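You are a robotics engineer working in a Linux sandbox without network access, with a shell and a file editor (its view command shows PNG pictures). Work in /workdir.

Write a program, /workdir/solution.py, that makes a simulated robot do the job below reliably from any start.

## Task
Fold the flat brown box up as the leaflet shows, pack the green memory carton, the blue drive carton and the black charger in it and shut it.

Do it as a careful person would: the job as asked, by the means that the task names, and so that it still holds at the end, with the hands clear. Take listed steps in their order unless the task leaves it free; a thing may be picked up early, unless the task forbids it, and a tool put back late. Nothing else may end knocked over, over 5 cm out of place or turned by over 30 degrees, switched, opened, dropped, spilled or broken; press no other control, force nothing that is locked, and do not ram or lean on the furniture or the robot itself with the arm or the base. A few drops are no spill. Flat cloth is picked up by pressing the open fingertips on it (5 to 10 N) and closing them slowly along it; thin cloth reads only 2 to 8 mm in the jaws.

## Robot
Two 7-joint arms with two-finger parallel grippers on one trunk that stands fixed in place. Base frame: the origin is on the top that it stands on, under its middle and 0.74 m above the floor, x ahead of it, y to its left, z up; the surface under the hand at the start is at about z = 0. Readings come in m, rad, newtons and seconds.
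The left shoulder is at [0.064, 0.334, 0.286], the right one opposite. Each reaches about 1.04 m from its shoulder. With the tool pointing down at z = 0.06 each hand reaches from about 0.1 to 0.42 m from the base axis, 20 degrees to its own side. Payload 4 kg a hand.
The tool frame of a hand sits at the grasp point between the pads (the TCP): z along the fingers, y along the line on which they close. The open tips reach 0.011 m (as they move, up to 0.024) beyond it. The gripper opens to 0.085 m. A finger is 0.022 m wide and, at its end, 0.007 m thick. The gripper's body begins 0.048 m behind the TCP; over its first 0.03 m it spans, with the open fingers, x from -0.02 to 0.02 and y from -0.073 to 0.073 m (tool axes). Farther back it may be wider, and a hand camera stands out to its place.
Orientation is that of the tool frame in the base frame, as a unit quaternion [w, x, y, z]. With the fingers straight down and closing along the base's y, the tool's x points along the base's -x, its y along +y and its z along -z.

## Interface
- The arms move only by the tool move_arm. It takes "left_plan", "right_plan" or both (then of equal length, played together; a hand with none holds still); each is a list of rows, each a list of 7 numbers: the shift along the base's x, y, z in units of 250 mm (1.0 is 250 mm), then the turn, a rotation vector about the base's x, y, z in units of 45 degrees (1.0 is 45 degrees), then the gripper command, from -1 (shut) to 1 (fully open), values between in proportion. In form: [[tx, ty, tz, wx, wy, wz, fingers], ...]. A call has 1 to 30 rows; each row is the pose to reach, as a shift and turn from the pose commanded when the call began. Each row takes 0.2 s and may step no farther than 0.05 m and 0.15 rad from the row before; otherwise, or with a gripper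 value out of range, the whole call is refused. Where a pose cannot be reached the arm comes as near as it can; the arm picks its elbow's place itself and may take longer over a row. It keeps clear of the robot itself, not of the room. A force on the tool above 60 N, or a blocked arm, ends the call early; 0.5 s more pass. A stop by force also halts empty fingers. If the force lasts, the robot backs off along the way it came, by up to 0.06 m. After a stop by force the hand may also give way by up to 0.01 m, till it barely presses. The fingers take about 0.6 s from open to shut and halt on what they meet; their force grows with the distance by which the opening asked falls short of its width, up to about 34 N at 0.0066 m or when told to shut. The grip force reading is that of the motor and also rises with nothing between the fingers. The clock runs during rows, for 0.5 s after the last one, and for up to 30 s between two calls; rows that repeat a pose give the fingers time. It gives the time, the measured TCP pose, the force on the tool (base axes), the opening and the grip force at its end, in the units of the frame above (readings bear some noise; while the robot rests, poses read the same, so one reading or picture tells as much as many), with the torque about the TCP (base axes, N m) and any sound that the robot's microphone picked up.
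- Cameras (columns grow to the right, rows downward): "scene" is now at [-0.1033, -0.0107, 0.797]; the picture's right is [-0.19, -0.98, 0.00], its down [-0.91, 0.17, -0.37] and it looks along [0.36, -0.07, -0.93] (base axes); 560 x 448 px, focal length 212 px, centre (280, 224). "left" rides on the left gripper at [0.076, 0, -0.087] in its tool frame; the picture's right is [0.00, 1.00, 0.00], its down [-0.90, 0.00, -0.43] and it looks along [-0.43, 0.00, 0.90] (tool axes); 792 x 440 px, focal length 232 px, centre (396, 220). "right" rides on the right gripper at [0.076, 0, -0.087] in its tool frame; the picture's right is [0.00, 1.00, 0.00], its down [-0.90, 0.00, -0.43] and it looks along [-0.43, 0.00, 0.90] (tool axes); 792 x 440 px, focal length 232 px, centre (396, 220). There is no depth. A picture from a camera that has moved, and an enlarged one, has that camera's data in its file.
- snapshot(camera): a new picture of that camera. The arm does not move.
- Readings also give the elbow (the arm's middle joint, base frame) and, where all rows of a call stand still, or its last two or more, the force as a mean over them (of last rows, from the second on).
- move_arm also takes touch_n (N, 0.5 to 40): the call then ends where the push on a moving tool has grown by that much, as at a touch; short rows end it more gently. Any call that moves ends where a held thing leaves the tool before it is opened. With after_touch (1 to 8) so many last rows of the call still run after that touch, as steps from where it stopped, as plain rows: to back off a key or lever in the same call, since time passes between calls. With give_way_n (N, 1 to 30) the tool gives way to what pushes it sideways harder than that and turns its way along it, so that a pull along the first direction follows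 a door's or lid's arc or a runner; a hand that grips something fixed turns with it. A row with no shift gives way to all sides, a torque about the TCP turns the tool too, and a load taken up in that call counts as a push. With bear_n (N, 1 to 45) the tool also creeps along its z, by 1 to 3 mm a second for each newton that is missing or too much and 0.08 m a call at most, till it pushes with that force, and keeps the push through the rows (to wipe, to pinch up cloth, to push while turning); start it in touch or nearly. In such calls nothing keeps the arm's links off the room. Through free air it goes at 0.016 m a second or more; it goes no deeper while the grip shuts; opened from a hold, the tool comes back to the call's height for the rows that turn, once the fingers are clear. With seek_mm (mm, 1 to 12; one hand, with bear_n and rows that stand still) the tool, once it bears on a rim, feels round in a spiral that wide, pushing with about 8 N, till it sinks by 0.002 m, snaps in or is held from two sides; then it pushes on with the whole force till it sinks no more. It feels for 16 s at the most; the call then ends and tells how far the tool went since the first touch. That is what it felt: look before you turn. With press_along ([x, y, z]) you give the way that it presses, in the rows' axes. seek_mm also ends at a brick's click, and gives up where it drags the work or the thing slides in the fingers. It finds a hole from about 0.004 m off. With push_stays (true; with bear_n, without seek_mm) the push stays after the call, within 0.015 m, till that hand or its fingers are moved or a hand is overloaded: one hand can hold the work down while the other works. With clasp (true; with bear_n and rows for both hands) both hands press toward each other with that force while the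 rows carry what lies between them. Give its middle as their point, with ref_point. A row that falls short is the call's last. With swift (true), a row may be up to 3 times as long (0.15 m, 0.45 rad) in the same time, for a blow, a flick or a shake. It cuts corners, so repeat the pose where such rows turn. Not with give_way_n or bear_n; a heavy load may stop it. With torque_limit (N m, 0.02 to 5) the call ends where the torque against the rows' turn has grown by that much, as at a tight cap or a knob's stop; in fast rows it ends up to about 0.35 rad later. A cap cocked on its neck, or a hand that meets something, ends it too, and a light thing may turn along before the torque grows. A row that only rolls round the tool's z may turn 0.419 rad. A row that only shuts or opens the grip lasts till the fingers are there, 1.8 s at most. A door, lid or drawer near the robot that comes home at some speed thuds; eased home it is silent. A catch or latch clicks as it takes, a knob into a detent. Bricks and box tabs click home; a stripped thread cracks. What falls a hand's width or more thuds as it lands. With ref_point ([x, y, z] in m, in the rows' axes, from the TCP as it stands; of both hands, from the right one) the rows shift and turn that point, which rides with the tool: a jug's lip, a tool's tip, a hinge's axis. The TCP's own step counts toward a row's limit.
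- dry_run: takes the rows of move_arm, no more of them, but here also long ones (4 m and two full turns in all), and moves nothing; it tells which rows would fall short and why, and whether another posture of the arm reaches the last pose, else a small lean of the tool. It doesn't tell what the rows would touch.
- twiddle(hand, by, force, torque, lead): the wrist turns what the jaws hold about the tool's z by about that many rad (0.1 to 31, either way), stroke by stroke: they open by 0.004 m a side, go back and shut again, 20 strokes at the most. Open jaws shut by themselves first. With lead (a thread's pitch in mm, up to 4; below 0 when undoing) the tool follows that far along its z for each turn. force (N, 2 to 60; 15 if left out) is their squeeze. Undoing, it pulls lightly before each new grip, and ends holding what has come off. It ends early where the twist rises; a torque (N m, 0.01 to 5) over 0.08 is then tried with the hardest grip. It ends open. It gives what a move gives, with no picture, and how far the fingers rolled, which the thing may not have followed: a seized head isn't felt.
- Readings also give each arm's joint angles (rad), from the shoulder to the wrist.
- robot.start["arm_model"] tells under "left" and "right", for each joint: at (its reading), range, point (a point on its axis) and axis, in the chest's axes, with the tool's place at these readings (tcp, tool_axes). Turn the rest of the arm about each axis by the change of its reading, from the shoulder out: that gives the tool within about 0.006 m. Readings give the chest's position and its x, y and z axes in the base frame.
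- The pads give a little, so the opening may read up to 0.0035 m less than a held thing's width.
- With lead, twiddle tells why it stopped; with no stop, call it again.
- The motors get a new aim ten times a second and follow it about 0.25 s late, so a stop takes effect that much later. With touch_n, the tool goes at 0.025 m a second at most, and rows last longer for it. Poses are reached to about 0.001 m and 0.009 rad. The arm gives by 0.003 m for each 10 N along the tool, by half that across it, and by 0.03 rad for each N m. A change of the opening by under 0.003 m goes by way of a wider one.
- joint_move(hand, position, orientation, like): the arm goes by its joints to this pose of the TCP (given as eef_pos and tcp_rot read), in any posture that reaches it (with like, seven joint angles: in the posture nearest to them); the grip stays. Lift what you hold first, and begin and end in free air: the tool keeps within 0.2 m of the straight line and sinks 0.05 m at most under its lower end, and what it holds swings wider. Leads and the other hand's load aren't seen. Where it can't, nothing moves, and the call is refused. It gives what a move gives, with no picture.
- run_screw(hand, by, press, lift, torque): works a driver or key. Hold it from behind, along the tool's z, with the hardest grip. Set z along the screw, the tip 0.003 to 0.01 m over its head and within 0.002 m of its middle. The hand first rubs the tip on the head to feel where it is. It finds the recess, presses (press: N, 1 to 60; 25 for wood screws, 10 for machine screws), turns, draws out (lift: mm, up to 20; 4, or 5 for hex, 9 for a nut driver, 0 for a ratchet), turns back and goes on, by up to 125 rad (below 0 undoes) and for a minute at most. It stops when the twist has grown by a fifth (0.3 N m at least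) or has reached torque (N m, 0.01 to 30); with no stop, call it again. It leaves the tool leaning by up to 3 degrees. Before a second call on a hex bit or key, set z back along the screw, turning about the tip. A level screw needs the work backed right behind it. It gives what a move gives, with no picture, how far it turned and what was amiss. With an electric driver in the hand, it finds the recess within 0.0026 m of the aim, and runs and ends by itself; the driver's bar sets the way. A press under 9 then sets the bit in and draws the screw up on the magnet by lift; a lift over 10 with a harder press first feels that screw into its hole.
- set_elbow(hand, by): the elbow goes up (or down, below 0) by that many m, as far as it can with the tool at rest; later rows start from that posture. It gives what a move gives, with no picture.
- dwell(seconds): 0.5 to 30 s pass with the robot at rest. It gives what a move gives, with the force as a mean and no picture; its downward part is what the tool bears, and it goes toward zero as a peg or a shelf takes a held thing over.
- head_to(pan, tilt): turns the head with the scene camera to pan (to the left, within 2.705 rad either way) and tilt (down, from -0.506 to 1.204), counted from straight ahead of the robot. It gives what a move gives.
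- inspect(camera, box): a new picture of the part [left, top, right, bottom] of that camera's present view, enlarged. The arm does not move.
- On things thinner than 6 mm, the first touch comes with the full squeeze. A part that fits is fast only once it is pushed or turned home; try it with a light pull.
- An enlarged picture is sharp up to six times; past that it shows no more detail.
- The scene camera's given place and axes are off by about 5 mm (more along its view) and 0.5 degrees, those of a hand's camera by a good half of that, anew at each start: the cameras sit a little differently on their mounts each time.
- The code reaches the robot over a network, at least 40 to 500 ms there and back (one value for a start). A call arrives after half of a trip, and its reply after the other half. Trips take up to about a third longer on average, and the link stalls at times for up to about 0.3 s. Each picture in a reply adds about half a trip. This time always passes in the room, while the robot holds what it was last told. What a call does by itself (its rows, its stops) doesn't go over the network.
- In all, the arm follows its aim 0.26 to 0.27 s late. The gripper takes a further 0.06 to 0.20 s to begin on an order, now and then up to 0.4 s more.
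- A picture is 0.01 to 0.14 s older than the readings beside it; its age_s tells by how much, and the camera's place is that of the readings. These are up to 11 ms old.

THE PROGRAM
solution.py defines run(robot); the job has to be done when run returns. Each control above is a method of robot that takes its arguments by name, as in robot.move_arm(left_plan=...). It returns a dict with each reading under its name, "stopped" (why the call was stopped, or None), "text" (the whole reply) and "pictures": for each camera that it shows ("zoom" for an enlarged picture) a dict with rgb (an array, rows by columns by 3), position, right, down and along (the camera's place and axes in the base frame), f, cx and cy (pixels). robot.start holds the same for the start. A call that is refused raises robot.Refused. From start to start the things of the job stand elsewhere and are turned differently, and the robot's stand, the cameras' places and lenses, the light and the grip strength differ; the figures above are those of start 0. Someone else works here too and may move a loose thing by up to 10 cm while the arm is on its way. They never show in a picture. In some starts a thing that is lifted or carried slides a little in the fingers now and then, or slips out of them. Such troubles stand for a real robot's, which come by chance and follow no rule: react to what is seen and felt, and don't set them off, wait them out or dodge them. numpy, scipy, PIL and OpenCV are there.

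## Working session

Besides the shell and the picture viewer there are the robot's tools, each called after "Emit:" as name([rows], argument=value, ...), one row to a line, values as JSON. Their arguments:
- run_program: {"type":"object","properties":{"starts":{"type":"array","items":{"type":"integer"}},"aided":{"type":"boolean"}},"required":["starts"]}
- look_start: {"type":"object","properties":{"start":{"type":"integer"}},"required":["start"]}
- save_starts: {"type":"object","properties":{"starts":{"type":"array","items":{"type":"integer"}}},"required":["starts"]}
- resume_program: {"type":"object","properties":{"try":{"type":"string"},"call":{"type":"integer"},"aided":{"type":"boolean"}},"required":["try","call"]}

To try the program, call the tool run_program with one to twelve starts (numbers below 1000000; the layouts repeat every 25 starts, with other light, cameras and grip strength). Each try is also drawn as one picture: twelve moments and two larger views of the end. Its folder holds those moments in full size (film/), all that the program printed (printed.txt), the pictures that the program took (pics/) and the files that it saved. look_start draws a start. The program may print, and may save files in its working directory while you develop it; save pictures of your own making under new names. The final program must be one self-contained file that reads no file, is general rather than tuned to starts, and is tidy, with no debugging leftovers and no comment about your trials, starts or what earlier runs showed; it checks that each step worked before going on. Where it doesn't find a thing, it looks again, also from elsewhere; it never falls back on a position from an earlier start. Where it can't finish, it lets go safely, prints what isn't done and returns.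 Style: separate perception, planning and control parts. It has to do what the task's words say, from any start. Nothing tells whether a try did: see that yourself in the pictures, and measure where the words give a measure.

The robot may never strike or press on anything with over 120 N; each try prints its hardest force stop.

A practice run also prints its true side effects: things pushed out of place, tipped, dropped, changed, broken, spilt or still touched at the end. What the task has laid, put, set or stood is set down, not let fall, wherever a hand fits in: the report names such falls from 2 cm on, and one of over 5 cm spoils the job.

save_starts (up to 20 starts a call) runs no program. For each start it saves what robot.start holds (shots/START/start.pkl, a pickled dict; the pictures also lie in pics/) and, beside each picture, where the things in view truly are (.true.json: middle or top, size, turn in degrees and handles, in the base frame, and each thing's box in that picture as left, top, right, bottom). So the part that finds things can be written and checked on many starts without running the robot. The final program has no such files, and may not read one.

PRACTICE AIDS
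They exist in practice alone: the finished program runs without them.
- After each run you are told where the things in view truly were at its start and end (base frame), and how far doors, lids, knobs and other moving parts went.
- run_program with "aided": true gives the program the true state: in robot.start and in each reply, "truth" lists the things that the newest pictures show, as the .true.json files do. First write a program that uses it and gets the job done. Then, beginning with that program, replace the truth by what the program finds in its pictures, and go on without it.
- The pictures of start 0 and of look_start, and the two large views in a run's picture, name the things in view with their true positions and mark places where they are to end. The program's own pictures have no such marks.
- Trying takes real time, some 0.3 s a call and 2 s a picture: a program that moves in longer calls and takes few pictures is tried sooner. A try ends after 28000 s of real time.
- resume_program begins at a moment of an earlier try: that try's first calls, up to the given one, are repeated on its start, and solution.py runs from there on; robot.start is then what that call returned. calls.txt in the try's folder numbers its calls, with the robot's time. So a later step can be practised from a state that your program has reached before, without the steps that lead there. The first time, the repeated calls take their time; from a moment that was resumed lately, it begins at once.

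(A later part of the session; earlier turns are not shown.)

```bash
cd /workdir; cat src/3_planning.py
```

```text
# ======================================================================================================
# Planning: hand poses for each move, chosen for reach and clearance
# ======================================================================================================

SIDES_STATION = Place(0.237, 0.0, 90)
TURNING_STATION = Place(0.15, 0.0, -90)
FRONT_STATION = Place(0.237, -0.04, 0)
LID_STATION = Place(0.25, -0.12, 0)
WORK_STRIP, WORK_DEPTH = (-0.345, 0.275), (-0.075, 0.435)
PACKING_DEPTH, ABOVE_ITEMS = 11, 33
BENCH_PLAY, TRAY_PLAY, RELEASE_PLAY = 22, 12, 9
BOUNDS_MIDDLE, BOUNDS_HALF_SIZE = (0.22, 0.0, 0.25), (0.40, 0.80, 0.30)

SHOULDERS = {hand: np.array([0.06, SIDE[hand] * 0.33, 0.286]) for hand in HANDS}
LEAST_WRIST_DISTANCE = 0.245
MOST_ROLL = 166
ROBOT_BALLS = np.array([(0, 0, z, 0.052) for z in (0.0, 0.04)]
                       + [(x, 0, z, 0.032) for x in (0.02, 0.048) for z in (0.05, 0.08)]
                       + [(0, 0, z, 0.035) for z in np.arange(0.1, 0.5, 0.04)]
                       + [(0.06, y, z, 0.05) for y in (-0.333, 0.333) for z in np.arange(0, 0.33, 0.04)])
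FINGER_BALLS = 6


REST_JOINTS = [0.2, 0.15, 0.0, 2.05, 0.0, 0.92, -0.2]


def rest_pose(hand):
    """Out of the other hand's way, with the camera on the work."""
    return Pose(np.array([0.36, SIDE[hand] * 0.27, 0.21]), attitude(AHEAD))


def viewpoints(hand):
    """Poses from which the hand's camera sees the middle of the bench, the trunk's side and the outer part."""
    side = SIDE[hand]
    return [Pose(np.array([x, side * y, z]), attitude(heading(side * camera)))
            for x, y, z, camera in ((0.26, 0.04, 0.21, -90), (0.20, 0.12, 0.18, 60), (0.33, 0.34, 0.20, 60))]


def hand_balls(poses):
    """The hand, its camera and the wrist as balls (x, y, z, radius) at each of the poses."""
    placed = []
    for pose in poses:
        half = 500 * pose.gap
        pairs = ((half + 3, 13, 12), (half + 4, -4, 13), (0.8 * half + 16, -27, 22), (40 + half / 6, -56, 26))
        balls = [(0, sign * y, z, radius) for y, z, radius in pairs for sign in (1, -1)]
        balls += [(0, 0, -75, 40), (0, 0, -110, 42), (-32, 0, -103, 29), (55, 0, -102, 26), (80, 0, -102, 25),
                  (52, 18, -152, 34), (52, -18, -152, 34)] + [(0, 0, -z, 47) for z in (160, 205, 250, 295, 335)]
        balls = np.array(balls) / 1000
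        balls[:, :3] = pose.rot.apply(balls[:, :3]) + pose.pos
        placed.append(balls)
    return np.concatenate(placed)


def card_balls(box, in_tray):
    """The edges of the card that stand up from the bench, as balls.

    A hand that works in the tray passes closer to the side walls than balls can tell, so these are then left out.
    """
    points = box.outline_points()
    x, _, z = box.place.to_own(points).T
    points = points[(z > 12) & ~(in_tray & (np.abs(x) > 90) & (z < RIM_HEIGHT + 6))]
    return np.column_stack([points, np.zeros(len(points))])


def wall_balls(right_end, left_end, far_end):
    """Huge balls for the walls at which the bench may end, and for the leaflet, which leans away from the work.

    It stands beyond the work if the bench runs on there, and else behind the trunk.
    """
    stand = WORK_DEPTH[bool(far_end > WORK_DEPTH[1] + 0.05)]
    sides = [(0.25, end + np.sign(end) * 50, 0.2, 50) for end in (right_end, left_end)]
    return np.array(sides + [(stand + np.sign(stand) * 50 * cos(20), 0, -50 * sin(20), 50)])


def elbow_swing(hand, pose, elbow):
    """How far the elbow stands out of the upright plane through shoulder and wrist."""
    return abs((elbow - SHOULDERS[hand]) @ heading(outward(hand, pose) + 90))


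def clearance(balls, others):
    if not len(others):
        return 1.0
    distances = np.linalg.norm(balls[:, None, :3] - others[None, :, :3], axis=2)
    return (distances - balls[:, None, 3] - others[None, :, 3]).min()


def split_attitude(rot):
    """The camera's azimuth and the lean (a rotation vector) that make up a tool orientation."""
    along = rot.apply(UP)
    axis = np.cross(along, UP)
    size = np.linalg.norm(axis)
    lean = axis / size * np.arctan2(size, -along[2]) if size > 1e-9 else np.zeros(3)
    return azimuth((Rotation.from_rotvec(-lean) * rot).apply(AHEAD)), lean


def outward(hand, pose):
    """The camera's azimuth at which the last joint is in the middle of its range."""
    return azimuth(pose.wrist - SHOULDERS[hand])


def leeway(hand, poses, obstacles=()):
    """The least room, in metres, that the arm has to its limits, the robot and the obstacles at these poses."""
    reach = min(np.linalg.norm(pose.wrist - SHOULDERS[hand]) for pose in poses) - LEAST_WRIST_DISTANCE
    rolls = [wrap(split_attitude(pose.rot)[0] - outward(hand, pose)) for pose in poses]
    roll = (MOST_ROLL - np.abs(np.degrees(np.unwrap(np.radians(rolls)))).max()) / 1000
    balls = hand_balls(poses)
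    body = balls.reshape(len(poses), -1, 4)[:, FINGER_BALLS:]
    return min(reach, roll, (body[..., 2] - body[..., 3]).min(), clearance(balls, ROBOT_BALLS),
               clearance(balls, obstacles))


def best_choice(options, what, enough=0.022):
    """Of (leeway, cost, choice) options, the cheapest choice that has enough room, or else the roomiest."""
    options = [option for option in options if option[0] > -0.004]
    if not options:
        raise Trouble(f'no way to reach {what}')
    return max(options, key=lambda option: min(option[0], enough) - option[1])[2]


def within_bounds(poses):
    """The poses, provided that they all lie over the bench."""
    if not all(np.all(np.abs(pose.pos - BOUNDS_MIDDLE) < BOUNDS_HALF_SIZE) for pose in poses):
        raise Trouble('a move would leave the work space')
    return poses


def straight_path(start, targets, step, swing):
    """Poses along straight lines through the targets, at most a step and a swing apart."""
    path = []
    for target in within_bounds(targets):
        change = (target.rot * start.rot.inv()).as_rotvec()
        shift = target.pos - start.pos
        count = int(max(np.linalg.norm(shift) / step, np.degrees(np.linalg.norm(change)) / swing)) + 1
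        path += [Pose(start.pos + shift * share, Rotation.from_rotvec(change * share) * start.rot, target.gap)
                 for share in np.linspace(0, 1, count + 1)[1:]]
        start = target
    return path


def travel_path(hand, start, last_joint, targets):
    """Like straight_path, but the tool rolls the way round that keeps the last joint within its range,
    and each leg bows out as far as it must to stay clear of the shoulder and the trunk."""
    camera, lean = split_attitude(start.rot)
    near = outward(hand, start) - SIDE[hand] * np.degrees(last_joint)
    camera = near + wrap(camera - near)
    path = []
    for target in within_bounds(targets):
        next_camera, next_lean = split_attitude(target.rot)
        next_camera = outward(hand, target) + wrap(next_camera - outward(hand, target))
        shift, roll, tilt = target.pos - start.pos, next_camera - camera, next_lean - lean
        turning = np.hypot(roll, np.degrees(np.linalg.norm(tilt)))
        needed, legs = min(leeway(hand, [start]), leeway(hand, [target]), 0.012) - 0.003, []
        for bow, way in [(0.0, AHEAD), *itertools.product((0.03, 0.06, 0.09, 0.12, 0.16), (AHEAD, LEFTWARD, -LEFTWARD))]:
            count = int(max(np.linalg.norm(np.abs(shift) + np.pi * bow * np.abs(way)) / 0.045, turning / 7)) + 1
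            leg = [Pose(start.pos + shift * share + bow * np.sin(np.pi * share) * way,
                        Rotation.from_rotvec(lean + tilt * share) * attitude(heading(camera + roll * share)), target.gap)
                   for share in np.linspace(0, 1, count + 1)[1:]]
            legs.append((min(leeway(hand, leg), needed) - 0.02 * bow, leg))
            if legs[-1][0] >= needed - 0.02 * bow:
                break
        path += max(legs, key=lambda leg: leg[0])[1]
        start, camera, lean = target, next_camera, next_lean
    return path


def plan_hold(hand, points, obstacles):
    """A pose that presses the shut fingers on one of the points, clear of the obstacles."""
    options = []
    for (rank, point), camera, ahead, aside in itertools.product(
            enumerate(points), (0, -90, 90), (0, 10, 20, 30), (-20, -10, 0, 10, 20)):
        pose = tips_on(point, attitude(heading(camera), (AHEAD, ahead), (LEFTWARD, aside)))
        cost = 0.0002 * np.hypot(ahead, aside) + 0.001 * rank
        options.append((leeway(hand, [pose, pose.raised(0.07)], obstacles), cost, pose))
    return best_choice(options, 'a place to hold the box')


@dataclass(frozen=True)
class Pusher:
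    """Shut fingers that work with their narrow side, in the upright plane across a crease.

    The wrist leans along the crease by lean; the camera is on the outer (1) or the inner (-1) side.
    """
    crease: np.ndarray
    out: np.ndarray
    lean: float = 0.0
    camera: int = 1

    def at(self, out, up, tilt=0.0):
        """The pose whose inner bottom corner is that far out from the crease and up from the bench."""
        along = np.cross(UP, self.out)
        rot = attitude(self.out * self.camera, (self.out, tilt), (along, self.lean))
        corner = self.crease + self.out * out / 1000 + UP * (up / 1000 + SHUT_TIP_HALF_THICKNESS * abs(sin(self.lean)))
        return Pose(corner - rot.apply([-FINGER_HALF_WIDTH * self.camera, 0, tip_reach(0)]), rot)

    def wedging(self, angle, radius):
        """On the arc on which the panel's edge rides up by friction."""
        return self.at(radius * cos(angle), radius * sin(angle) - 0.5)

    def behind(self, angle, radius, pivot_height=CARD / 2, tilt=0.0):
        """Against the outer face of the panel when it is folded to this angle."""
        return self.at(radius * cos(angle) + CARD / 2 * sin(angle),
                       radius * sin(angle) - CARD / 2 * cos(angle) + pivot_height, tilt)

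    def sweep(self, length):
        return [self.at(length + 8, 70), self.at(length + 8, 0), self.behind(80, length - 10),
                self.behind(145, length - 10)]


def plan_side_fold(place, side):
    """The hand and pusher that fold a side wall, and the other hand's hold."""
    out = place.axis(side, 0)
    hand = 'left' if out[1] > 0 else 'right'
    options = []
    for y, lean in itertools.product((0, -20, 20), range(-32, 33, 4)):
        pusher = Pusher(place.point(side * SIDE_CREASE, y), out, lean)
        options.append((leeway(hand, pusher.sweep(SIDE_LENGTH)), 0.0003 * abs(lean) + 0.0002 * abs(y), (y, pusher)))
    y, pusher = best_choice(options, 'a side wall')
    points = [place.point(-side * x, y, CARD) for x in (55, 40, 25)]
    return hand, pusher, plan_hold(OTHER[hand], points, hand_balls(pusher.sweep(SIDE_LENGTH)))


def ear_poses(box, side, end, top, leans):
    """A function from the ear's angle (and the tips' height) to the pose that pushes it there."""
    place, low, radius = box.place, 9, 40
    wall_x = SIDE_CREASE + (low + 6) / np.tan(np.radians(box.angle(side_name(side, 'side'))))

    def at(angle, height=low):
        share = np.clip(angle / top, 0, 1)
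        rot = attitude(place.axis(side * cos(26 * share), -end * sin(26 * share)),
                       (place.axis(-side, 0), leans[0] + (14 - leans[0]) * share), (AHEAD, leans[1]))
        along, normal = place.axis(-side * sin(angle), end * cos(angle)), place.axis(side * cos(angle), end * sin(angle))
        axes = rot.as_matrix()
        stand_off = CARD / 2 + 11 * abs(normal @ axes[:, 0]) + 9 * abs(normal @ axes[:, 1])
        crease = place.point(side * wall_x, EAR_CREASE[end], height)
        return tips_on(crease + (along * radius + normal * stand_off) / 1000, rot)

    return at


def plan_ear_fold(box, side, end, top):
    """The hand and pose function that fold an ear in, and the other hand's hold."""
    def sweep(at):
        return [at(-35, 75), at(-35), at(40), at(90), at(top), at(60, 70)]

    hand = 'left' if box.place.axis(side, 0)[1] > 0 else 'right'
    options = []
    for leans in itertools.product((0, 5, 10, 15), repeat=2):
        at = ear_poses(box, side, end, top, leans)
        options.append((leeway(hand, sweep(at)), 0.0004 * leans[0] + 0.0006 * leans[1], at))
    at = best_choice(options, 'an ear', enough=0.015)
    points = [box.place.point(-side * x, -end * y, CARD) for x, y in ((55, 20), (40, 20), (55, 0), (40, 0))]
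    return hand, at, plan_hold(OTHER[hand], points, hand_balls(sweep(at)))


def plan_clasp(places):
    """For each hand, a function from a place of the flat blank and a stand-off to the pose at its edge."""
    def edge_poses(hand, y, half_width, lean, camera):
        side = SIDE[hand] * np.sign(places[0].axis(1, 0)[1])
        return lambda place, off: Pusher(place.point(0, y), place.axis(side, 0), lean, camera).at(half_width + off, -0.2)

    options = []
    ends = (places[0], places[len(places) // 2], places[-1])
    for y, half_width in ((0, 146.5), (-40, 146.5), (40, 146.5), (-85, 144.4), (80, 144.4), (186, 133)):
        rooms, cost, edges = [], 0.0, {}
        for hand in HANDS:
            tries = []
            for lean, camera in itertools.product(range(-24, 25, 4), (1, -1)):
                edge = edge_poses(hand, y, half_width, lean, camera)
                poses = [edge(places[0], 12)] + [edge(place, 0) for place in ends] + [edge(places[-1], 12)]
                far = max(pose.pos[0] for pose in poses) - 0.33
                tries.append((leeway(hand, poses), 0.0004 * abs(lean) + 0.003 * (camera < 0) + 0.2 * max(far, 0), edge))
            room, price, edges[hand] = max(tries, key=lambda option: min(option[0], 0.022) - option[1])
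            rooms.append(room)
            cost += price
        options.append((min(rooms), cost, edges))
    return best_choice(options, 'the edges of the blank')


def plan_carry(box, side, places):
    """The hand and poses that slide the box through the places by a pinch on a standing side wall."""
    wall = box.angle(side_name(side, 'side'))
    if wall < 55:
        raise Trouble('no wall stands to carry the box by')
    grip_x = SIDE_CREASE + 22 / np.tan(np.radians(wall))
    options = []
    for hand, camera, y, lean in itertools.product(HANDS, (1, -1), (0, -25, 25), range(-24, 25, 8)):
        def pinch(place):
            rot = attitude(place.axis(0, camera), (place.axis(0, 1), lean))
            return tips_around(place.point(side * grip_x, y, 22), rot, 0.0)

        path = [pinch(place) for place in places]
        probes = [path[0].opened(0.04)] + path[::3] + [path[-1].opened(0.04)]
        across = max(-SIDE[hand] * pose.pos[1] for pose in path)
        options.append((leeway(hand, probes), 0.0002 * abs(lean) + 0.0001 * abs(y) + 0.03 * across, (hand, path)))
    return best_choice(options, 'a wall to carry the box by')


FRONT_LEAN = 17


def front_jaws(place, y, z, tilt, gap):
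    """Jaws that close across the front wall, their middle at (y, z), the wrist tilted toward the front."""
    rot = attitude(place.axis(1, 0), (place.axis(0, -1), tilt), (place.axis(1, 0), FRONT_LEAN))
    return tips_around(place.point(0, y, z), rot, gap)


def outer_pad(place, y, z, tilt, gap):
    """The same jaws, placed by the tip of the pad that is outside the box."""
    return front_jaws(place, y + 500 * gap * cos(tilt), z + 500 * gap * sin(tilt), tilt, gap)


def tray_pinch(place, tipped_by, gap):
    """A pinch on the right side wall, with the tray tipped up about the back crease."""
    rot = attitude(place.axis(0, -1), (place.axis(0, -1), 55))
    flat = tips_around(place.point(SIDE_CREASE, 5, 26), rot, 0.0)
    crease, tipping = place.point(0, WALL_CREASE, CARD / 2), turn(place.axis(-1, 0), tipped_by)
    return Pose(crease + tipping.apply(flat.pos - crease), tipping * rot, gap)


def behind_lid(place, wall, lid, radius=107):
    """Shut fingers against the outside of the lid: at its far end while it hangs over them, then at the radius."""
    pusher, slope = Pusher(place.point(-5, WALL_CREASE), place.axis(0, 1), -8), wall + lid
    out, up = (LID_CREASE - WALL_CREASE) * np.array([cos(wall), sin(wall)]) + (0, CARD / 2)
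    if slope < 90:
        length = FLAP_CREASE - LID_CREASE
        return pusher.at(out + length * cos(slope) + CARD / 2, up + length * sin(slope) - 16)
    return pusher.at(out + radius * cos(slope) + CARD / 2 * sin(slope), up + radius * sin(slope) - CARD / 2 * cos(slope),
                     np.interp(slope, (90, 150), (0, 15)))


@dataclass(frozen=True)
class Grasp:
    """How a hand holds an item across its width: how deep and how far along it, the camera's end, and two leans."""
    hand: str
    item: Item
    depth: float
    shift: float
    camera: int
    lean: float
    side_lean: float

    def pose(self, lie, play):
        """With the item lying so and the fingers open by play beyond its width."""
        item, middle = self.item, lie.point(0, 0)
        rot = attitude(lie.axis(0, self.camera), (lie.axis(0, 1), self.lean), (lie.axis(1, 0), self.side_lean))
        flat = tips_on(lie.point(0, self.shift, item.height - self.depth), rot, item.width / 1000)
        return Pose(lie.point(0, 0, lie.floor) + lie.tipping.apply(flat.pos - middle), lie.tipping * rot,
                    (item.width + play) / 1000)

    def setting_down(self, lie, play):
        """The same once the item has settled square in the fingers."""
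        return replace(self, side_lean=0).pose(lie, play)


def item_balls(item, lie):
    ends = item.length / 2 - item.width / 2
    centres = lie.to_room([(0, y, item.height - item.width / 2) for y in (-ends, 0, ends)])
    return np.column_stack([centres, np.full(3, item.width / 2000)])


def grasp_options(hand, item, lie, obstacles, depth, failed=(), most_lean=48):
    """(leeway, cost, grasp) for the ways in which the hand could take the item from above, the best first.

    Poses close to those that have failed cost extra.
    """
    options = []
    for shift, camera, lean, side_lean in itertools.product(
            (0, -24, 24), (1, -1), range(-most_lean, most_lean + 1, 4), (0, -8, 8)):
        grasp = Grasp(hand, item, depth, shift, camera, lean, side_lean)
        pose = grasp.pose(lie, BENCH_PLAY)
        cost = (0.0002 * (abs(lean) + abs(lean - lie.pitch)) / 2 + 0.0001 * max(camera * lean, 0)
                + 0.001 * abs(side_lean) + 0.0003 * abs(shift)
                + sum(0.02 for other in failed if np.all(np.less(pose.apart(other), (0.018, 14)))))
        options.append((leeway(hand, [pose, pose.raised(0.06)], obstacles), cost, grasp))
    return sorted(options, key=lambda option: option[1] - min(option[0], 0.022))


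def crowding(bench, pose, toward):
    """How far the hand reaches over strange things beside the work strip, at the pose and on its way from there."""
    way = (toward.pos - pose.pos) * (1, 1, 0)
    balls = hand_balls([pose.shifted(share * way) for share in (0, 0.1, 0.2, 0.3)])
    _, y, z, radius = balls.T
    balls = balls[(z - radius < 0.16) & ((y < WORK_STRIP[0]) | (y > WORK_STRIP[1]))]
    return (balls[:, 3] + 0.015 - bench.room_at(balls)).max(initial=0.0)


def plan_transfer(bench, item, lie, obstacles, goals, goal_obstacles, depth, failed):
    """The grasp and goal (of each hand's (cost, lie) goals, either way round) with which to move an item."""
    options = []
    for hand in HANDS:
        across = -SIDE[hand] * lie.y
        if across > (0.13 if lie.x > 0.12 else 0.0):
            continue
        idle = hand_balls([rest_pose(OTHER[hand])])
        ways = [(cost, way) for cost, goal in goals[hand] for way in (goal, goal.turned_round())]
        for room, cost, grasp in grasp_options(hand, item, lie, np.concatenate([obstacles, idle]), depth, failed)[:30]:
            first = grasp.pose(lie, BENCH_PLAY)
            for goal_cost, goal in ways:
                last = grasp.setting_down(goal, RELEASE_PLAY)
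                goal_room = leeway(hand, [last.raised(by) for by in (0, 0.04, 0.08, 0.12)],
                                   np.concatenate([goal_obstacles, idle]))
                crowd = crowding(bench, first, last) + crowding(bench, last, first)
                options.append((min(room, goal_room), cost + goal_cost + 0.02 * across + 0.3 * crowd, (grasp, goal)))
    return best_choice(options, f'the {item.name} and a place for it')


def carry_height(box, lie, goal):
    """How high the item must go to clear the box, whose lid may spring up when it is taken."""
    if box.angle('back wall') > 3:
        box = replace(box.folded({'back wall': max(box.angle('back wall'), 45)}), tipped=False)
    points, way = box.outline_points(), np.linspace(lie.point(0, 0), goal.point(0, 0), 20)
    near = np.linalg.norm(points[:, None, :2] - way[None, :, :2], axis=2).min(axis=1) < 0.07
    return max(points[near, 2].max(initial=0) + 0.014, 0.04) + (0 if lie.is_flat else 0.035)


def parking_places(bench, item, lie, hand):
    """The best few (cost, lie) at which the item would lie free, outside the work strip, on the hand's side."""
    edge = abs(WORK_STRIP[hand == 'left']) + item.width / 2000 + 0.012
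    found = []
    for x, y in itertools.product(np.arange(0.27, 0.40, 0.01), np.arange(edge, edge + 0.22, 0.01)):
        goal = Lie(x, SIDE[hand] * y, -90)
        if bench.is_bare(goal, item.width / 2 + 24, item.length / 2 + 6):
            way = np.linspace(lie.point(0, 0), goal.point(0, 0), 12)
            squeeze = max(0.075 - bench.room_at(way[4:]).min(), 0)
            found.append((0.05 * (y - edge) + 0.04 * abs(x - 0.30) + 0.3 * squeeze, goal))
    return sorted(found, key=lambda option: option[0])[:4]


def staging_places(box, lies):
    """The best few (cost, lie) on the base of the flat blank, from which an item can be taken with a fresh grip."""
    if not box.is_flat or any(lies_in_tray(lie, box.place) for lie in lies):
        return []
    spots = [box.place.point(x, y)[:2] for x, y in itertools.product((-45, 0, 45), repeat=2)]
    found = [(0.022 + 0.04 * np.linalg.norm(spot - (0.25, -0.05)), Lie(*spot, -90, CARD)) for spot in spots]
    return sorted(found, key=lambda option: option[0])[:3]


def waiting_places(bench, box, lies, item):
    """For each hand, the (cost, lie) places to which it could take the item out of the way.

    The right side is preferred: from there the way into the box is short and low, and not over the lid.
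    """
    right, left = (parking_places(bench, item, lies[item], hand) for hand in ('right', 'left'))
    if not right:
        return {'right': [], 'left': left}
    staging = staging_places(box, lies.values())
    return {'right': right + staging, 'left': [(cost + 0.05, goal) for cost, goal in left] + staging}


def retreat_from(lie):
    """A place near the lid station at which the box leaves the most room round something that lies there."""
    places = [replace(LID_STATION, x=LID_STATION.x + x, y=LID_STATION.y + y)
              for x, y in itertools.product((-0.03, 0.03), (-0.085, 0.085))]
    return max(places, key=lambda place: np.linalg.norm(place.point(0, BLANK_MIDDLE) - lie.point(0, 0)))


def is_in_the_way(item, place, box):
    """Whether the item lies where the box or the hands need room, or where no upright hand could take it."""
    corners = item.corners(place, 0)
    if corners[:, 1].max() > WORK_STRIP[0] and corners[:, 1].min() < WORK_STRIP[1]:
        return True
    if np.linalg.norm(box.outline_points()[:, None, :2] - corners[None, :, :2], axis=2).min() < 0.04:
        return True
    hand = 'left' if place.y > 0 else 'right'
    room, _, grasp = grasp_options(hand, item, place, (), PACKING_DEPTH, most_lean=16)[0]
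    return room < 0.01 or grasp.side_lean != 0 or grasp.shift != 0


def lies_in_tray(place, box_place):
    x, y, _ = box_place.to_own(place.point(0, 0))
    return abs(x) < SIDE_CREASE and abs(y) < WALL_CREASE


def lies_free(lie, box):
    """Whether an item lies flat, and neither on the back wall nor on the lid."""
    x, y, _ = box.place.to_own(lie.point(0, 0))
    return lie.is_flat and not (abs(x) < SIDE_CREASE and WALL_CREASE < y < FLAP_CREASE)


def lies_in_slot(item, place, box_place):
    """Whether the item lies in the box, near enough to its slot to leave room for the others."""
    corners = box_place.to_own(item.corners(place, 0))
    return (place.is_flat and np.abs(corners[:, 0] - item.slot).max() < item.width / 2 + 7
            and np.abs(corners[:, 1] - SLOT_Y).max() < item.length / 2 + 8)
```

```bash
cd /workdir; cat src/4_control.py
```

```text
# ======================================================================================================
# Control: moving the arms and taking pictures
# ======================================================================================================

MOST_CALLS_A_MOVE = 16
ARM_STIFFNESS = 2.5  # newtons for each millimetre that a push is aimed beyond the card


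class Mirror:
    """The robot as seen in a mirror, left for right, so that one plan serves rooms that lie either way."""
    FLIP = np.array([1, -1, 1])

    def __init__(self, robot, reading):
        self.robot, self.Refused = robot, robot.Refused
        self.start = self.reflect(reading)

    def reflect(self, reply):
        image = dict(reply)
        for hand, other in OTHER.items():
            if f'{other}_eef_pos' in reply:
                image.update({f'{hand}_{key}': reply[f'{other}_{key}'] for key in ('finger_gap', 'joint angles')})
                image.update({f'{hand}_{key}': self.FLIP * reply[f'{other}_{key}']
                              for key in ('eef_pos', 'ft_force', 'elbow')})
                image[f'{hand}_tcp_rot'] = np.array([1, -1, 1, -1]) * reply[f'{other}_tcp_rot']
        image['pictures'] = {OTHER.get(camera, camera): self.reflect_picture(picture)
                             for camera, picture in reply.get('pictures', {}).items()}
        return image

    def reflect_picture(self, picture):
        rgb = np.ascontiguousarray(picture['rgb'][:, ::-1])
        return {**picture, 'rgb': rgb, 'cx': rgb.shape[1] - picture['cx'], 'right': -self.FLIP * picture['right'],
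                **{key: self.FLIP * picture[key] for key in ('position', 'down', 'along')}}

    def move_arm(self, **arguments):
        plans = {f'{OTHER[hand]}_plan': (np.array(arguments.pop(f'{hand}_plan')) * (1, -1, 1, -1, 1, -1, 1)).tolist()
                 for hand in HANDS if f'{hand}_plan' in arguments}
        return self.reflect(self.robot.move_arm(**plans, **arguments))

    def joint_move(self, hand, position, orientation, like):
        return self.reflect(self.robot.joint_move(hand=OTHER[hand], position=(self.FLIP * position).tolist(),
                                                  orientation=(np.array([1, -1, 1, -1]) * orientation).tolist(), like=like))

    def dwell(self, seconds):
        return self.reflect(self.robot.dwell(seconds=seconds))

    def snapshot(self, camera):
        return self.reflect(self.robot.snapshot(camera=OTHER.get(camera, camera)))

    def inspect(self, camera, box):
        """The box is in the pixels of the real picture."""
        return self.reflect(self.robot.inspect(camera=OTHER.get(camera, camera), box=box))


class Arms:
    """Runs paths of poses on the robot and keeps track of the pose that each hand was last told."""

    def __init__(self, robot):
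        self.robot = robot
        self.reading = robot.start
        self.sounds = []
        self.moves = 0
        self.laden = set()
        self.aim = {hand: self.measured(hand) for hand in HANDS}

    def call(self, control, **arguments):
        try:
            reply = getattr(self.robot, control)(**arguments)
        except self.robot.Refused as refusal:
            raise Trouble(f'{control} was refused: {refusal}') from refusal
        self.reading = {**self.reading, **reply}
        self.sounds += re.findall(r'\w+', str(reply.get('heard') or ''))
        return reply

    def measured(self, hand):
        w, x, y, z = self.reading[f'{hand}_tcp_rot']
        return Pose(np.array(self.reading[f'{hand}_eef_pos']), Rotation.from_quat([x, y, z, w]), self.gap(hand))

    def gap(self, hand):
        return self.reading[f'{hand}_finger_gap']

    def force(self, hand):
        return np.array(self.reading[f'{hand}_ft_force'])

    def wait(self, seconds):
        self.call('dwell', seconds=seconds)

    def steady_force(self, hand):
        self.wait(0.6)
        return self.force(hand)

    def take_bearings(self, hand):
        """Count further moves from where the hand really is."""
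        self.aim[hand] = self.measured(hand).opened(self.aim[hand].gap)

    def rows(self, hand, path):
        start = self.aim[hand]
        return [[*map(float, (pose.pos - start.pos) / 0.25),
                 *map(float, (pose.rot * start.rot.inv()).as_rotvec() / (np.pi / 4)),
                 float(np.clip(2 * pose.gap / FULL_GAP - 1, -1, 1))] for pose in path]

    def fell_short(self, hand):
        """Whether the hand is farther from its aim than the load on it explains."""
        distance, turned = self.measured(hand).apart(self.aim[hand])
        load = np.linalg.norm(self.force(hand))
        return distance > 0.007 + 0.001 * load or turned > 3 + 0.4 * load

    def is_carrying(self, hand):
        return hand in self.laden and self.aim[hand].gap == 0 and self.gap(hand) > 0.016

    def play(self, paths, **options):
        """Run one path a hand, together. Returns whether a touch, if one was asked for, ended them early.

        Card that slides off the fingers also stops the robot; the paths then go on from where it stands.
        """
        restarts = 0 if any(map(self.is_carrying, paths)) else 8
        for _ in range(MOST_CALLS_A_MOVE):
            if not any(paths.values()):
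                return False
            length = min(max(map(len, paths.values())), 30)
            part = {hand: (path + (path[-1:] or [self.aim[hand]]) * length)[:length] for hand, path in paths.items()}
            plans = {f'{hand}_plan': self.rows(hand, path) for hand, path in part.items()}
            stopped = self.call('move_arm', **plans, **options)['stopped']
            self.moves += 1
            for hand, path in part.items():
                self.aim[hand] = path[-1]
                if stopped or 'bear_n' in options or self.fell_short(hand):
                    self.take_bearings(hand)
            if not stopped:
                paths = {hand: path[length:] and straight_path(self.aim[hand], path[length:length + 1], 0.049, 8.5)
                         + path[length + 1:] for hand, path in paths.items()}
            elif 'left the tool' in stopped and restarts:
                row = re.search(r'row (\d+)', stopped)
                row = min(max(int(row.group(1)), 1), length) if row else 1
                paths = {hand: straight_path(self.aim[hand], [part[hand][row - 1]], 0.045, 8) + path[row:]
                         for hand, path in paths.items()}
                restarts -= 1
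            elif 'touch_n' in options and 'left the tool' not in stopped:
                return True
            else:
                raise Trouble(f'a move was stopped: {stopped}')
        raise Trouble('a move did not come to its end')

    def move(self, hand, *targets, step=0.045, swing=8, **options):
        """Go through the targets along straight lines."""
        return self.play({hand: straight_path(self.aim[hand], targets, step, swing)}, **options)

    def travel(self, **targets):
        """Take each named hand through its list of targets in free air, and check that it got there."""
        for _ in range(2):
            self.play({hand: travel_path(hand, self.aim[hand], self.reading[f'{hand}_joint angles'][6], poses)
                       for hand, poses in targets.items()})
            for hand in targets:
                self.take_bearings(hand)
            misses = {hand: self.aim[hand].apart(poses[-1]) for hand, poses in targets.items()}
            targets = {hand: [targets[hand][-1].at_least(self.aim[hand].pos[2]), targets[hand][-1]]
                       for hand, (distance, turned) in misses.items() if distance > 0.012 or turned > 4}
            if not targets:
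                return
        raise Trouble('a hand did not get to its place')

    def come_over(self, hand, pose, height):
        """Cross to the pose at a safe height and come down to it."""
        self.travel(**{hand: [self.aim[hand].at_least(height), pose.at_least(height), pose]})

    def grip(self, hand, gap):
        self.laden.discard(hand)
        self.move(hand, self.aim[hand].opened(gap))

    def grip_item(self, hand):
        self.grip(hand, 0.0)
        self.laden.add(hand)

    def lift(self, hand, by):
        self.move(hand, self.aim[hand].raised(by))
        self.take_bearings(hand)

    def go_to_rest(self, height):
        """Take the hands up to the height, then to their rest poses."""
        away = [hand for hand in HANDS if self.aim[hand].apart(rest_pose(hand))[0] > 0.012]
        if away:
            self.travel(**{hand: [self.aim[hand].at_least(height), rest_pose(hand)] for hand in away})
        for hand in away:
            pose = self.aim[hand]
            if elbow_swing(hand, pose, np.array(self.reading[f'{hand}_elbow'])) > 0.06:
                x, y, z, w = pose.rot.as_quat().tolist()
                self.call('joint_move', hand=hand, position=pose.pos.tolist(), orientation=[w, x, y, z], like=REST_JOINTS)
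                self.take_bearings(hand)

    def press(self, hand, pose, force, height):
        """Press the shut fingers down at the pose and keep the push while the other hand works."""
        self.come_over(hand, pose.raised(0.012), height)
        touched = self.move(hand, pose.raised(-0.01), step=0.003, touch_n=4)
        if not touched or self.aim[hand].pos[2] > pose.pos[2] + 0.007:
            raise Trouble(f'the {hand} hand did not find the card where it meant to hold it')
        self.move(hand, self.aim[hand], bear_n=force, push_stays=True, press_along=[0, 0, -1])

    def picture(self, camera, window=None):
        if window is None:
            return self.call('snapshot', camera=camera)['pictures'][camera]
        return self.call('inspect', camera=camera, box=window)['pictures']['zoom']
```

```bash
cd /workdir; sed -n 1,330p src/5_job.py
```

```text
# ======================================================================================================
# The job
# ======================================================================================================

SIDES = [side_name(side, 'side') for side in (-1, 1)]
WINGS = [side_name(side, 'lid wing') for side in (-1, 1)]
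FRONT = ['front wall', 'wall top', 'inner wall']
MOST_SECONDS = 2400


class Job:
    """The steps of the leaflet, each with its check. A step that fails is tried again from a fresh look."""

    def __init__(self, robot):
        self.arms = Arms(robot)
        self.cameras = self.window = self.walls = self.box = None
        self.views, self.looked_after = [], None
        self.lies, self.fallen, self.parked, self.packed = {}, {}, set(), set()
        self.failed_grasps = []
        self.latched = False

    def steps(self):
        steps = [('look round', self.face_the_room, ()),
                 ('find the flat box', self.survey, ()),
                 ('clear the bench', self.clear_the_way, ())]
        steps += [(f'fold up the {side_name(side, "side")}', self.fold_side, (side,)) for side in (1, -1)]
        steps += [(f'fold in the {ear_name(side, end)}', self.fold_ear, (side, end))
                  for side in (1, -1) for end in (-1, 1)]
        steps += [('raise the front wall', self.raise_front, ()),
                  ('roll the inner wall over and latch it', self.latch_front, ()),
                  ('fold up the back wall', self.fold_back_wall, ())]
        steps += [(f'fold the {name}', self.fold_lid_part, (name,)) for name in (*WINGS[::-1], 'lid flap')]
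        steps += [('stand the box on its base', self.stand_tray, ())]
        steps += [(f'pack the {item.name}', self.pack, (item,)) for item in ITEMS]
        return steps + [('shut the lid', self.shut_lid, ())]

    def attempt(self, title, step, arguments, tries=6):
        """Returns whether the step got done."""
        for _ in range(tries):
            try:
                step(*arguments)
                return True
            except (Trouble, ValueError, ArithmeticError, cv2.error) as trouble:
                print(f'{title}: {trouble}')
                self.let_go()
            if self.arms.reading['time_s'] > MOST_SECONDS:
                break
        return False

    def run(self):
        steps = self.steps()
        while steps and self.attempt(*steps[0]):
            steps.pop(0)
        if steps:
            print('Not done: ' + '; '.join(title for title, _, _ in steps) + '.')
        else:
            print('The box is folded, packed and shut.')

    # ---- looking

    def safe_height(self):
        top = self.box.outline_points()[:, 2].max() if self.box else 0.15
        return max(top + 0.05, 0.10)

    def view(self, camera):
        return self.cameras.view(camera, self.arms.picture(camera))

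    def overview(self):
        return self.cameras.view('scene', self.arms.picture('scene', self.window))

    def look(self, *free):
        """From the rest poses, find the box's place and the named angles anew."""
        self.arms.go_to_rest(self.safe_height())
        self.views = [self.overview()] + [self.view(hand) for hand in HANDS]
        self.box = track_box(self.views, self.box, free)
        self.looked_after = self.arms.moves

    def fresh_look(self, *free):
        """Look, unless nothing has been moved since the last look."""
        if self.looked_after != self.arms.moves:
            self.look(*free)

    def confirm_box(self, *hands, slack=5):
        """Check that the box still lies where the plan has it."""
        seen = next(box_guesses([self.overview()] + [self.view(hand) for hand in hands], self.box, ()))
        distance, turned = seen.place.strays(self.box.place)
        if distance > slack or turned > slack / 2:
            raise Trouble('the box has moved')

    def require(self, name, least, most=120):
        if not least <= self.box.angle(name) <= most:
            raise Trouble(f'the {name} stands at {self.box.angle(name):.0f} degrees')

    def face_the_room(self):
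        """Aim the head at the work. The front of the box needs room on the right: if that is scarce, mirror all."""
        self.arms.go_to_rest(0.0)
        self.arms.call('head_to', pan=0.0, tilt=1.15)
        picture = self.arms.picture('scene')
        view = plain_view('scene', picture, bench_colour([picture]))
        right_end, left_end, far_end = bench_ends(view)
        if left_end + right_end > 0.02:
            self.arms = Arms(Mirror(self.arms.robot, self.arms.reading))
            right_end, left_end = -left_end, -right_end
        self.window, self.walls = work_window(view), wall_balls(right_end, left_end, far_end)

    def survey(self):
        """Find the blank, and calibrate the cameras on it from several sides."""
        arms = self.arms
        arms.go_to_rest(0.0)
        pictures = [('scene', arms.picture('scene', self.window))] + [(hand, arms.picture(hand)) for hand in HANDS]
        for hand in HANDS:
            arms.travel(**{hand: viewpoints(hand)[:1]})
            pictures.append((hand, arms.picture(hand)))
            arms.go_to_rest(0.0)
        self.cameras = Cameras(pictures)
        self.box = self.cameras.blank
        self.views, self.looked_after = [self.cameras.view(*pair) for pair in pictures], arms.moves

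    def locate(self, item):
        """Find the item in the last views, or else from other viewpoints."""
        lie = find_item(self.views[:1], item, CARD)
        if not lie or not lies_in_tray(lie, self.box.place):
            lie = find_item(self.views, item)
        if self.fallen.get(item):
            lie = find_fallen_item(self.fallen[item], item, self.views) or lie
        elif item in self.fallen and not lie:
            lie = find_fallen_item(self.views, item)
        for index, hand in itertools.product((2, 1, 0), HANDS):
            if not lie:
                self.arms.travel(**{hand: [viewpoints(hand)[index].at_least(self.safe_height())]})
                self.views.append(self.view(hand))
                self.arms.go_to_rest(self.safe_height())
                lie = find_item(self.views[-1:], item)
                if not lie and item in self.fallen:
                    lie = find_fallen_item(self.views[-1:], item, self.views[:-1])
        if not lie:
            raise Trouble(f'the {item.name} is nowhere to be seen')
        self.lies[item] = lie
        return lie

    def look_closely(self, hand, item):
        """The item's lie by the hand's camera, which is over it. A view that shows it elsewhere is kept."""
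        lie, view = self.lies[item], self.view(hand)
        seen = find_item([view], item, min(lie.floor, CARD))
        if not seen or not seen.named_like(lie).agrees_with(lie):
            seen = find_fallen_item([view], item, self.views)
        if not seen or not seen.named_like(lie).agrees_with(lie):
            self.fallen[item] = [view] if seen else []
            raise Trouble(f'the {item.name} does not lie as it did')
        return seen.named_like(lie)

    # ---- letting go

    def let_go(self):
        """Open what is gripped, back off along the fingers and go to rest."""
        arms, self.looked_after = self.arms, None
        for hand in HANDS:
            try:
                arms.take_bearings(hand)
                if arms.aim[hand].pos[2] < 0.2 and arms.gap(hand) > 0.001:
                    arms.grip(hand, arms.gap(hand) + 0.016)
                    arms.move(hand, arms.aim[hand].backed(0.05), step=0.02)
                    arms.take_bearings(hand)
            except Trouble as trouble:
                print(f'letting go: {trouble}')
        try:
            arms.go_to_rest(self.safe_height())
        except Trouble as trouble:
            print(f'letting go: {trouble}')

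    # ---- moving the items

    def plan_move(self, item, slot=None):
        """The grasp and goal with which to take the item from where it was seen to the slot, or else out of the way."""
        def fixed(in_tray):
            return np.concatenate([self.walls, card_balls(self.box, in_tray)])

        lie, bench = self.lies[item], BenchMap(self.views, self.box, self.lies, item)
        in_tray = lies_in_tray(lie, self.box.place)
        others = [item_balls(other, at) for other, at in self.lies.items() if other is not item and not in_tray]
        goals = dict.fromkeys(HANDS, [(0.0, slot)]) if slot else waiting_places(bench, self.box, self.lies, item)
        return plan_transfer(bench, item, lie, np.concatenate([fixed(in_tray), *others]), goals, fixed(True),
                             PACKING_DEPTH if slot else item.height - 4, self.failed_grasps)

    def transfer(self, grasp, goal):
        """Pick an item up and set it down at the goal; if that fails, put it back."""
        arms, hand, item = self.arms, grasp.hand, grasp.item
        height = carry_height(self.box, self.lies[item], goal)
        self.take(grasp)
        self.fallen[item] = []
        origin = arms.aim[hand]
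        try:
            self.set_down(hand, grasp.setting_down(goal, 0), height)
        except Trouble:
            if arms.is_carrying(hand):
                self.set_down(hand, origin.opened(item.width / 1000), height)
            raise
        del self.fallen[item]
        self.lies[item] = goal

    def take(self, grasp):
        """Look at the item from close by, and grip it. The grasp counts as failed until the item is held."""
        arms, hand, item = self.arms, grasp.hand, grasp.item
        planned = grasp.pose(self.lies[item], 36)
        self.failed_grasps.append(planned)
        arms.come_over(hand, planned.raised(0.06), self.safe_height())
        lie = self.look_closely(hand, item)
        in_tray = lies_in_tray(lie, self.box.place)
        around = grasp.pose(lie, TRAY_PLAY if in_tray and lie.is_flat else BENCH_PLAY)
        arms.move(hand, around.shifted(lie.tipping.apply(UP) * (0.045 if in_tray else grasp.depth / 1000 + 0.012)))
        if arms.move(hand, around, step=0.005, touch_n=5):
            raise Trouble(f'the fingers came down on something by the {item.name}')
        arms.grip_item(hand)
        if abs(1000 * arms.gap(hand) - item.width + 1.5) > 4:
            raise Trouble(f'the {item.name} is not square in the fingers')
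        self.failed_grasps.clear()

    def set_down(self, hand, pose, height):
        """Carry the held item over the pose, lower it till it touches, and let it go."""
        arms, holding = self.arms, pose.opened(0.0)
        arms.travel(**{hand: [arms.aim[hand].at_least(pose.pos[2] + height), holding.raised(height),
                              holding.raised(min(height, 0.058))]})
        if not arms.is_carrying(hand):
            raise Trouble('the item has slipped out of the fingers')
        arms.move(hand, holding.raised(-0.008), step=0.005, touch_n=3)
        if arms.aim[hand].pos[2] > pose.pos[2] + 0.016:
            raise Trouble('the item came down on something')
        arms.grip(hand, pose.gap + RELEASE_PLAY / 1000)
        arms.lift(hand, 0.06)

    def park(self, item):
        """Set the item down outside the work strip. If the box leaves no room to take it, slide the box away first."""
        lie = self.lies[item]
        self.parked.add(item)
        try:
            plan = self.plan_move(item)
        except Trouble:
            if self.latched and not self.box.tipped and not lies_in_tray(lie, self.box.place):
                self.slide_box(retreat_from(lie))
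            raise
        self.transfer(*plan)

    def must_move(self, item):
        lie = self.locate(item)
        return is_in_the_way(item, lie, self.box) or lie.y > 0 and self.box.is_flat and item not in self.parked

    def clear_the_way(self):
        """Park every item that lies where the box or the hands will need room, or on the wrong side of the blank."""
        def urgency(item):
            lie = self.lies[item]
            return lies_in_tray(lie, self.box.place), lie.y < 0, lie.x + 0.5 * abs(lie.y)

        for _ in range(2 * len(ITEMS) + 1):
            self.fresh_look()
            blocking = [item for item in ITEMS if item not in self.packed and self.must_move(item)]
            if not blocking:
                return
            self.park(max(blocking, key=urgency))
        raise Trouble('items still lie in the way')

    def is_in_slot(self, item):
        """Goes by the view from above where it can: from the sides, the walls hide a part of the item."""
        seen = (find_item(self.views[:1], item, CARD) or find_item(self.views[1:], item, CARD)
                or find_fallen_item(self.views, item))
        return bool(seen) and lies_in_slot(item, seen, self.box.place)

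    def put_in_slot(self, item):
        self.packed.discard(item)
        self.bring_box(LID_STATION, slack=40)
        self.locate(item)
        x, y, _ = self.box.place.point(item.slot, SLOT_Y)
        try:
            plan = self.plan_move(item, Lie(x, y, self.box.place.yaw, CARD))
        except Trouble:
            self.park(item)
            raise
        self.transfer(*plan)
        self.look('back wall', 'lid')
        if not self.is_in_slot(item):
            self.fallen[item] = []
            raise Trouble(f'the {item.name} does not lie in its place')

    def pack(self, item):
        """Set the item down in its slot, and again any earlier one that has left its own.

        An item that has fallen is taken up and set down properly, by way of the bench if it lies on the box.
        """
        self.fresh_look('back wall', 'lid')
        for other in list(self.fallen):
            if not lies_free(self.locate(other), self.box):
                self.park(other)
                self.look('back wall', 'lid')
        for other in ITEMS[:ITEMS.index(item) + 1]:
            if other in self.fallen or not self.is_in_slot(other):
                self.put_in_slot(other)
            self.packed.add(other)

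    # ---- moving the box

    def slide_blank(self, goal):
        """Take the flat blank between the two hands, by its edges, and slide it to the goal."""
        arms, places = self.arms, places_between(self.box.place, goal, pitch=3)
        edges = plan_clasp(places)
        arms.travel(**{hand: [edges[hand](places[0], 10).raised(0.08)] for hand in HANDS})
        self.confirm_box(*HANDS)
        for place, off, up, step in ((places[0], 10, 0.01, 0.045), (places[0], 10, 0, 0.004), (places[0], -2.5, 0, 0.004)):
            arms.play({hand: straight_path(arms.aim[hand], [edges[hand](place, off).raised(up)], step, 8) for hand in HANDS})
        arms.play({hand: [edges[hand](place, -2.5) for place in places] for hand in HANDS})
        arms.play({hand: [edges[hand](goal, off) for off in (1, 5, 9)] for hand in HANDS})
        self.box = replace(self.box, place=goal)

    def slide_box(self, goal):
        """Pinch a wall that stands and slide the box to the goal by it."""
        arms, start = self.arms, self.box.place
        swing = wrap(goal.yaw - start.yaw)
        places = places_between(start, goal, swing % 360 if swing < -120 else swing)
        if self.latched and abs(swing) < 30:
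            hand, path = 'right', [front_jaws(place, RIM_MIDDLE, ABOVE_ITEMS, 0, 0.0) for place in places]
        else:
            hand, path = plan_carry(self.box, 1, places)
        jaws = path[0].opened(0.04)
        arms.come_over(hand, jaws.raised(0.06), self.safe_height())
        self.confirm_box(OTHER[hand])
        if arms.move(hand, jaws, step=0.005, touch_n=6):
            raise Trouble('the fingers came down on the wall')
        arms.grip(hand, 0.0)
        arms.move(hand, *path[1:])
        arms.grip(hand, 0.04)
```

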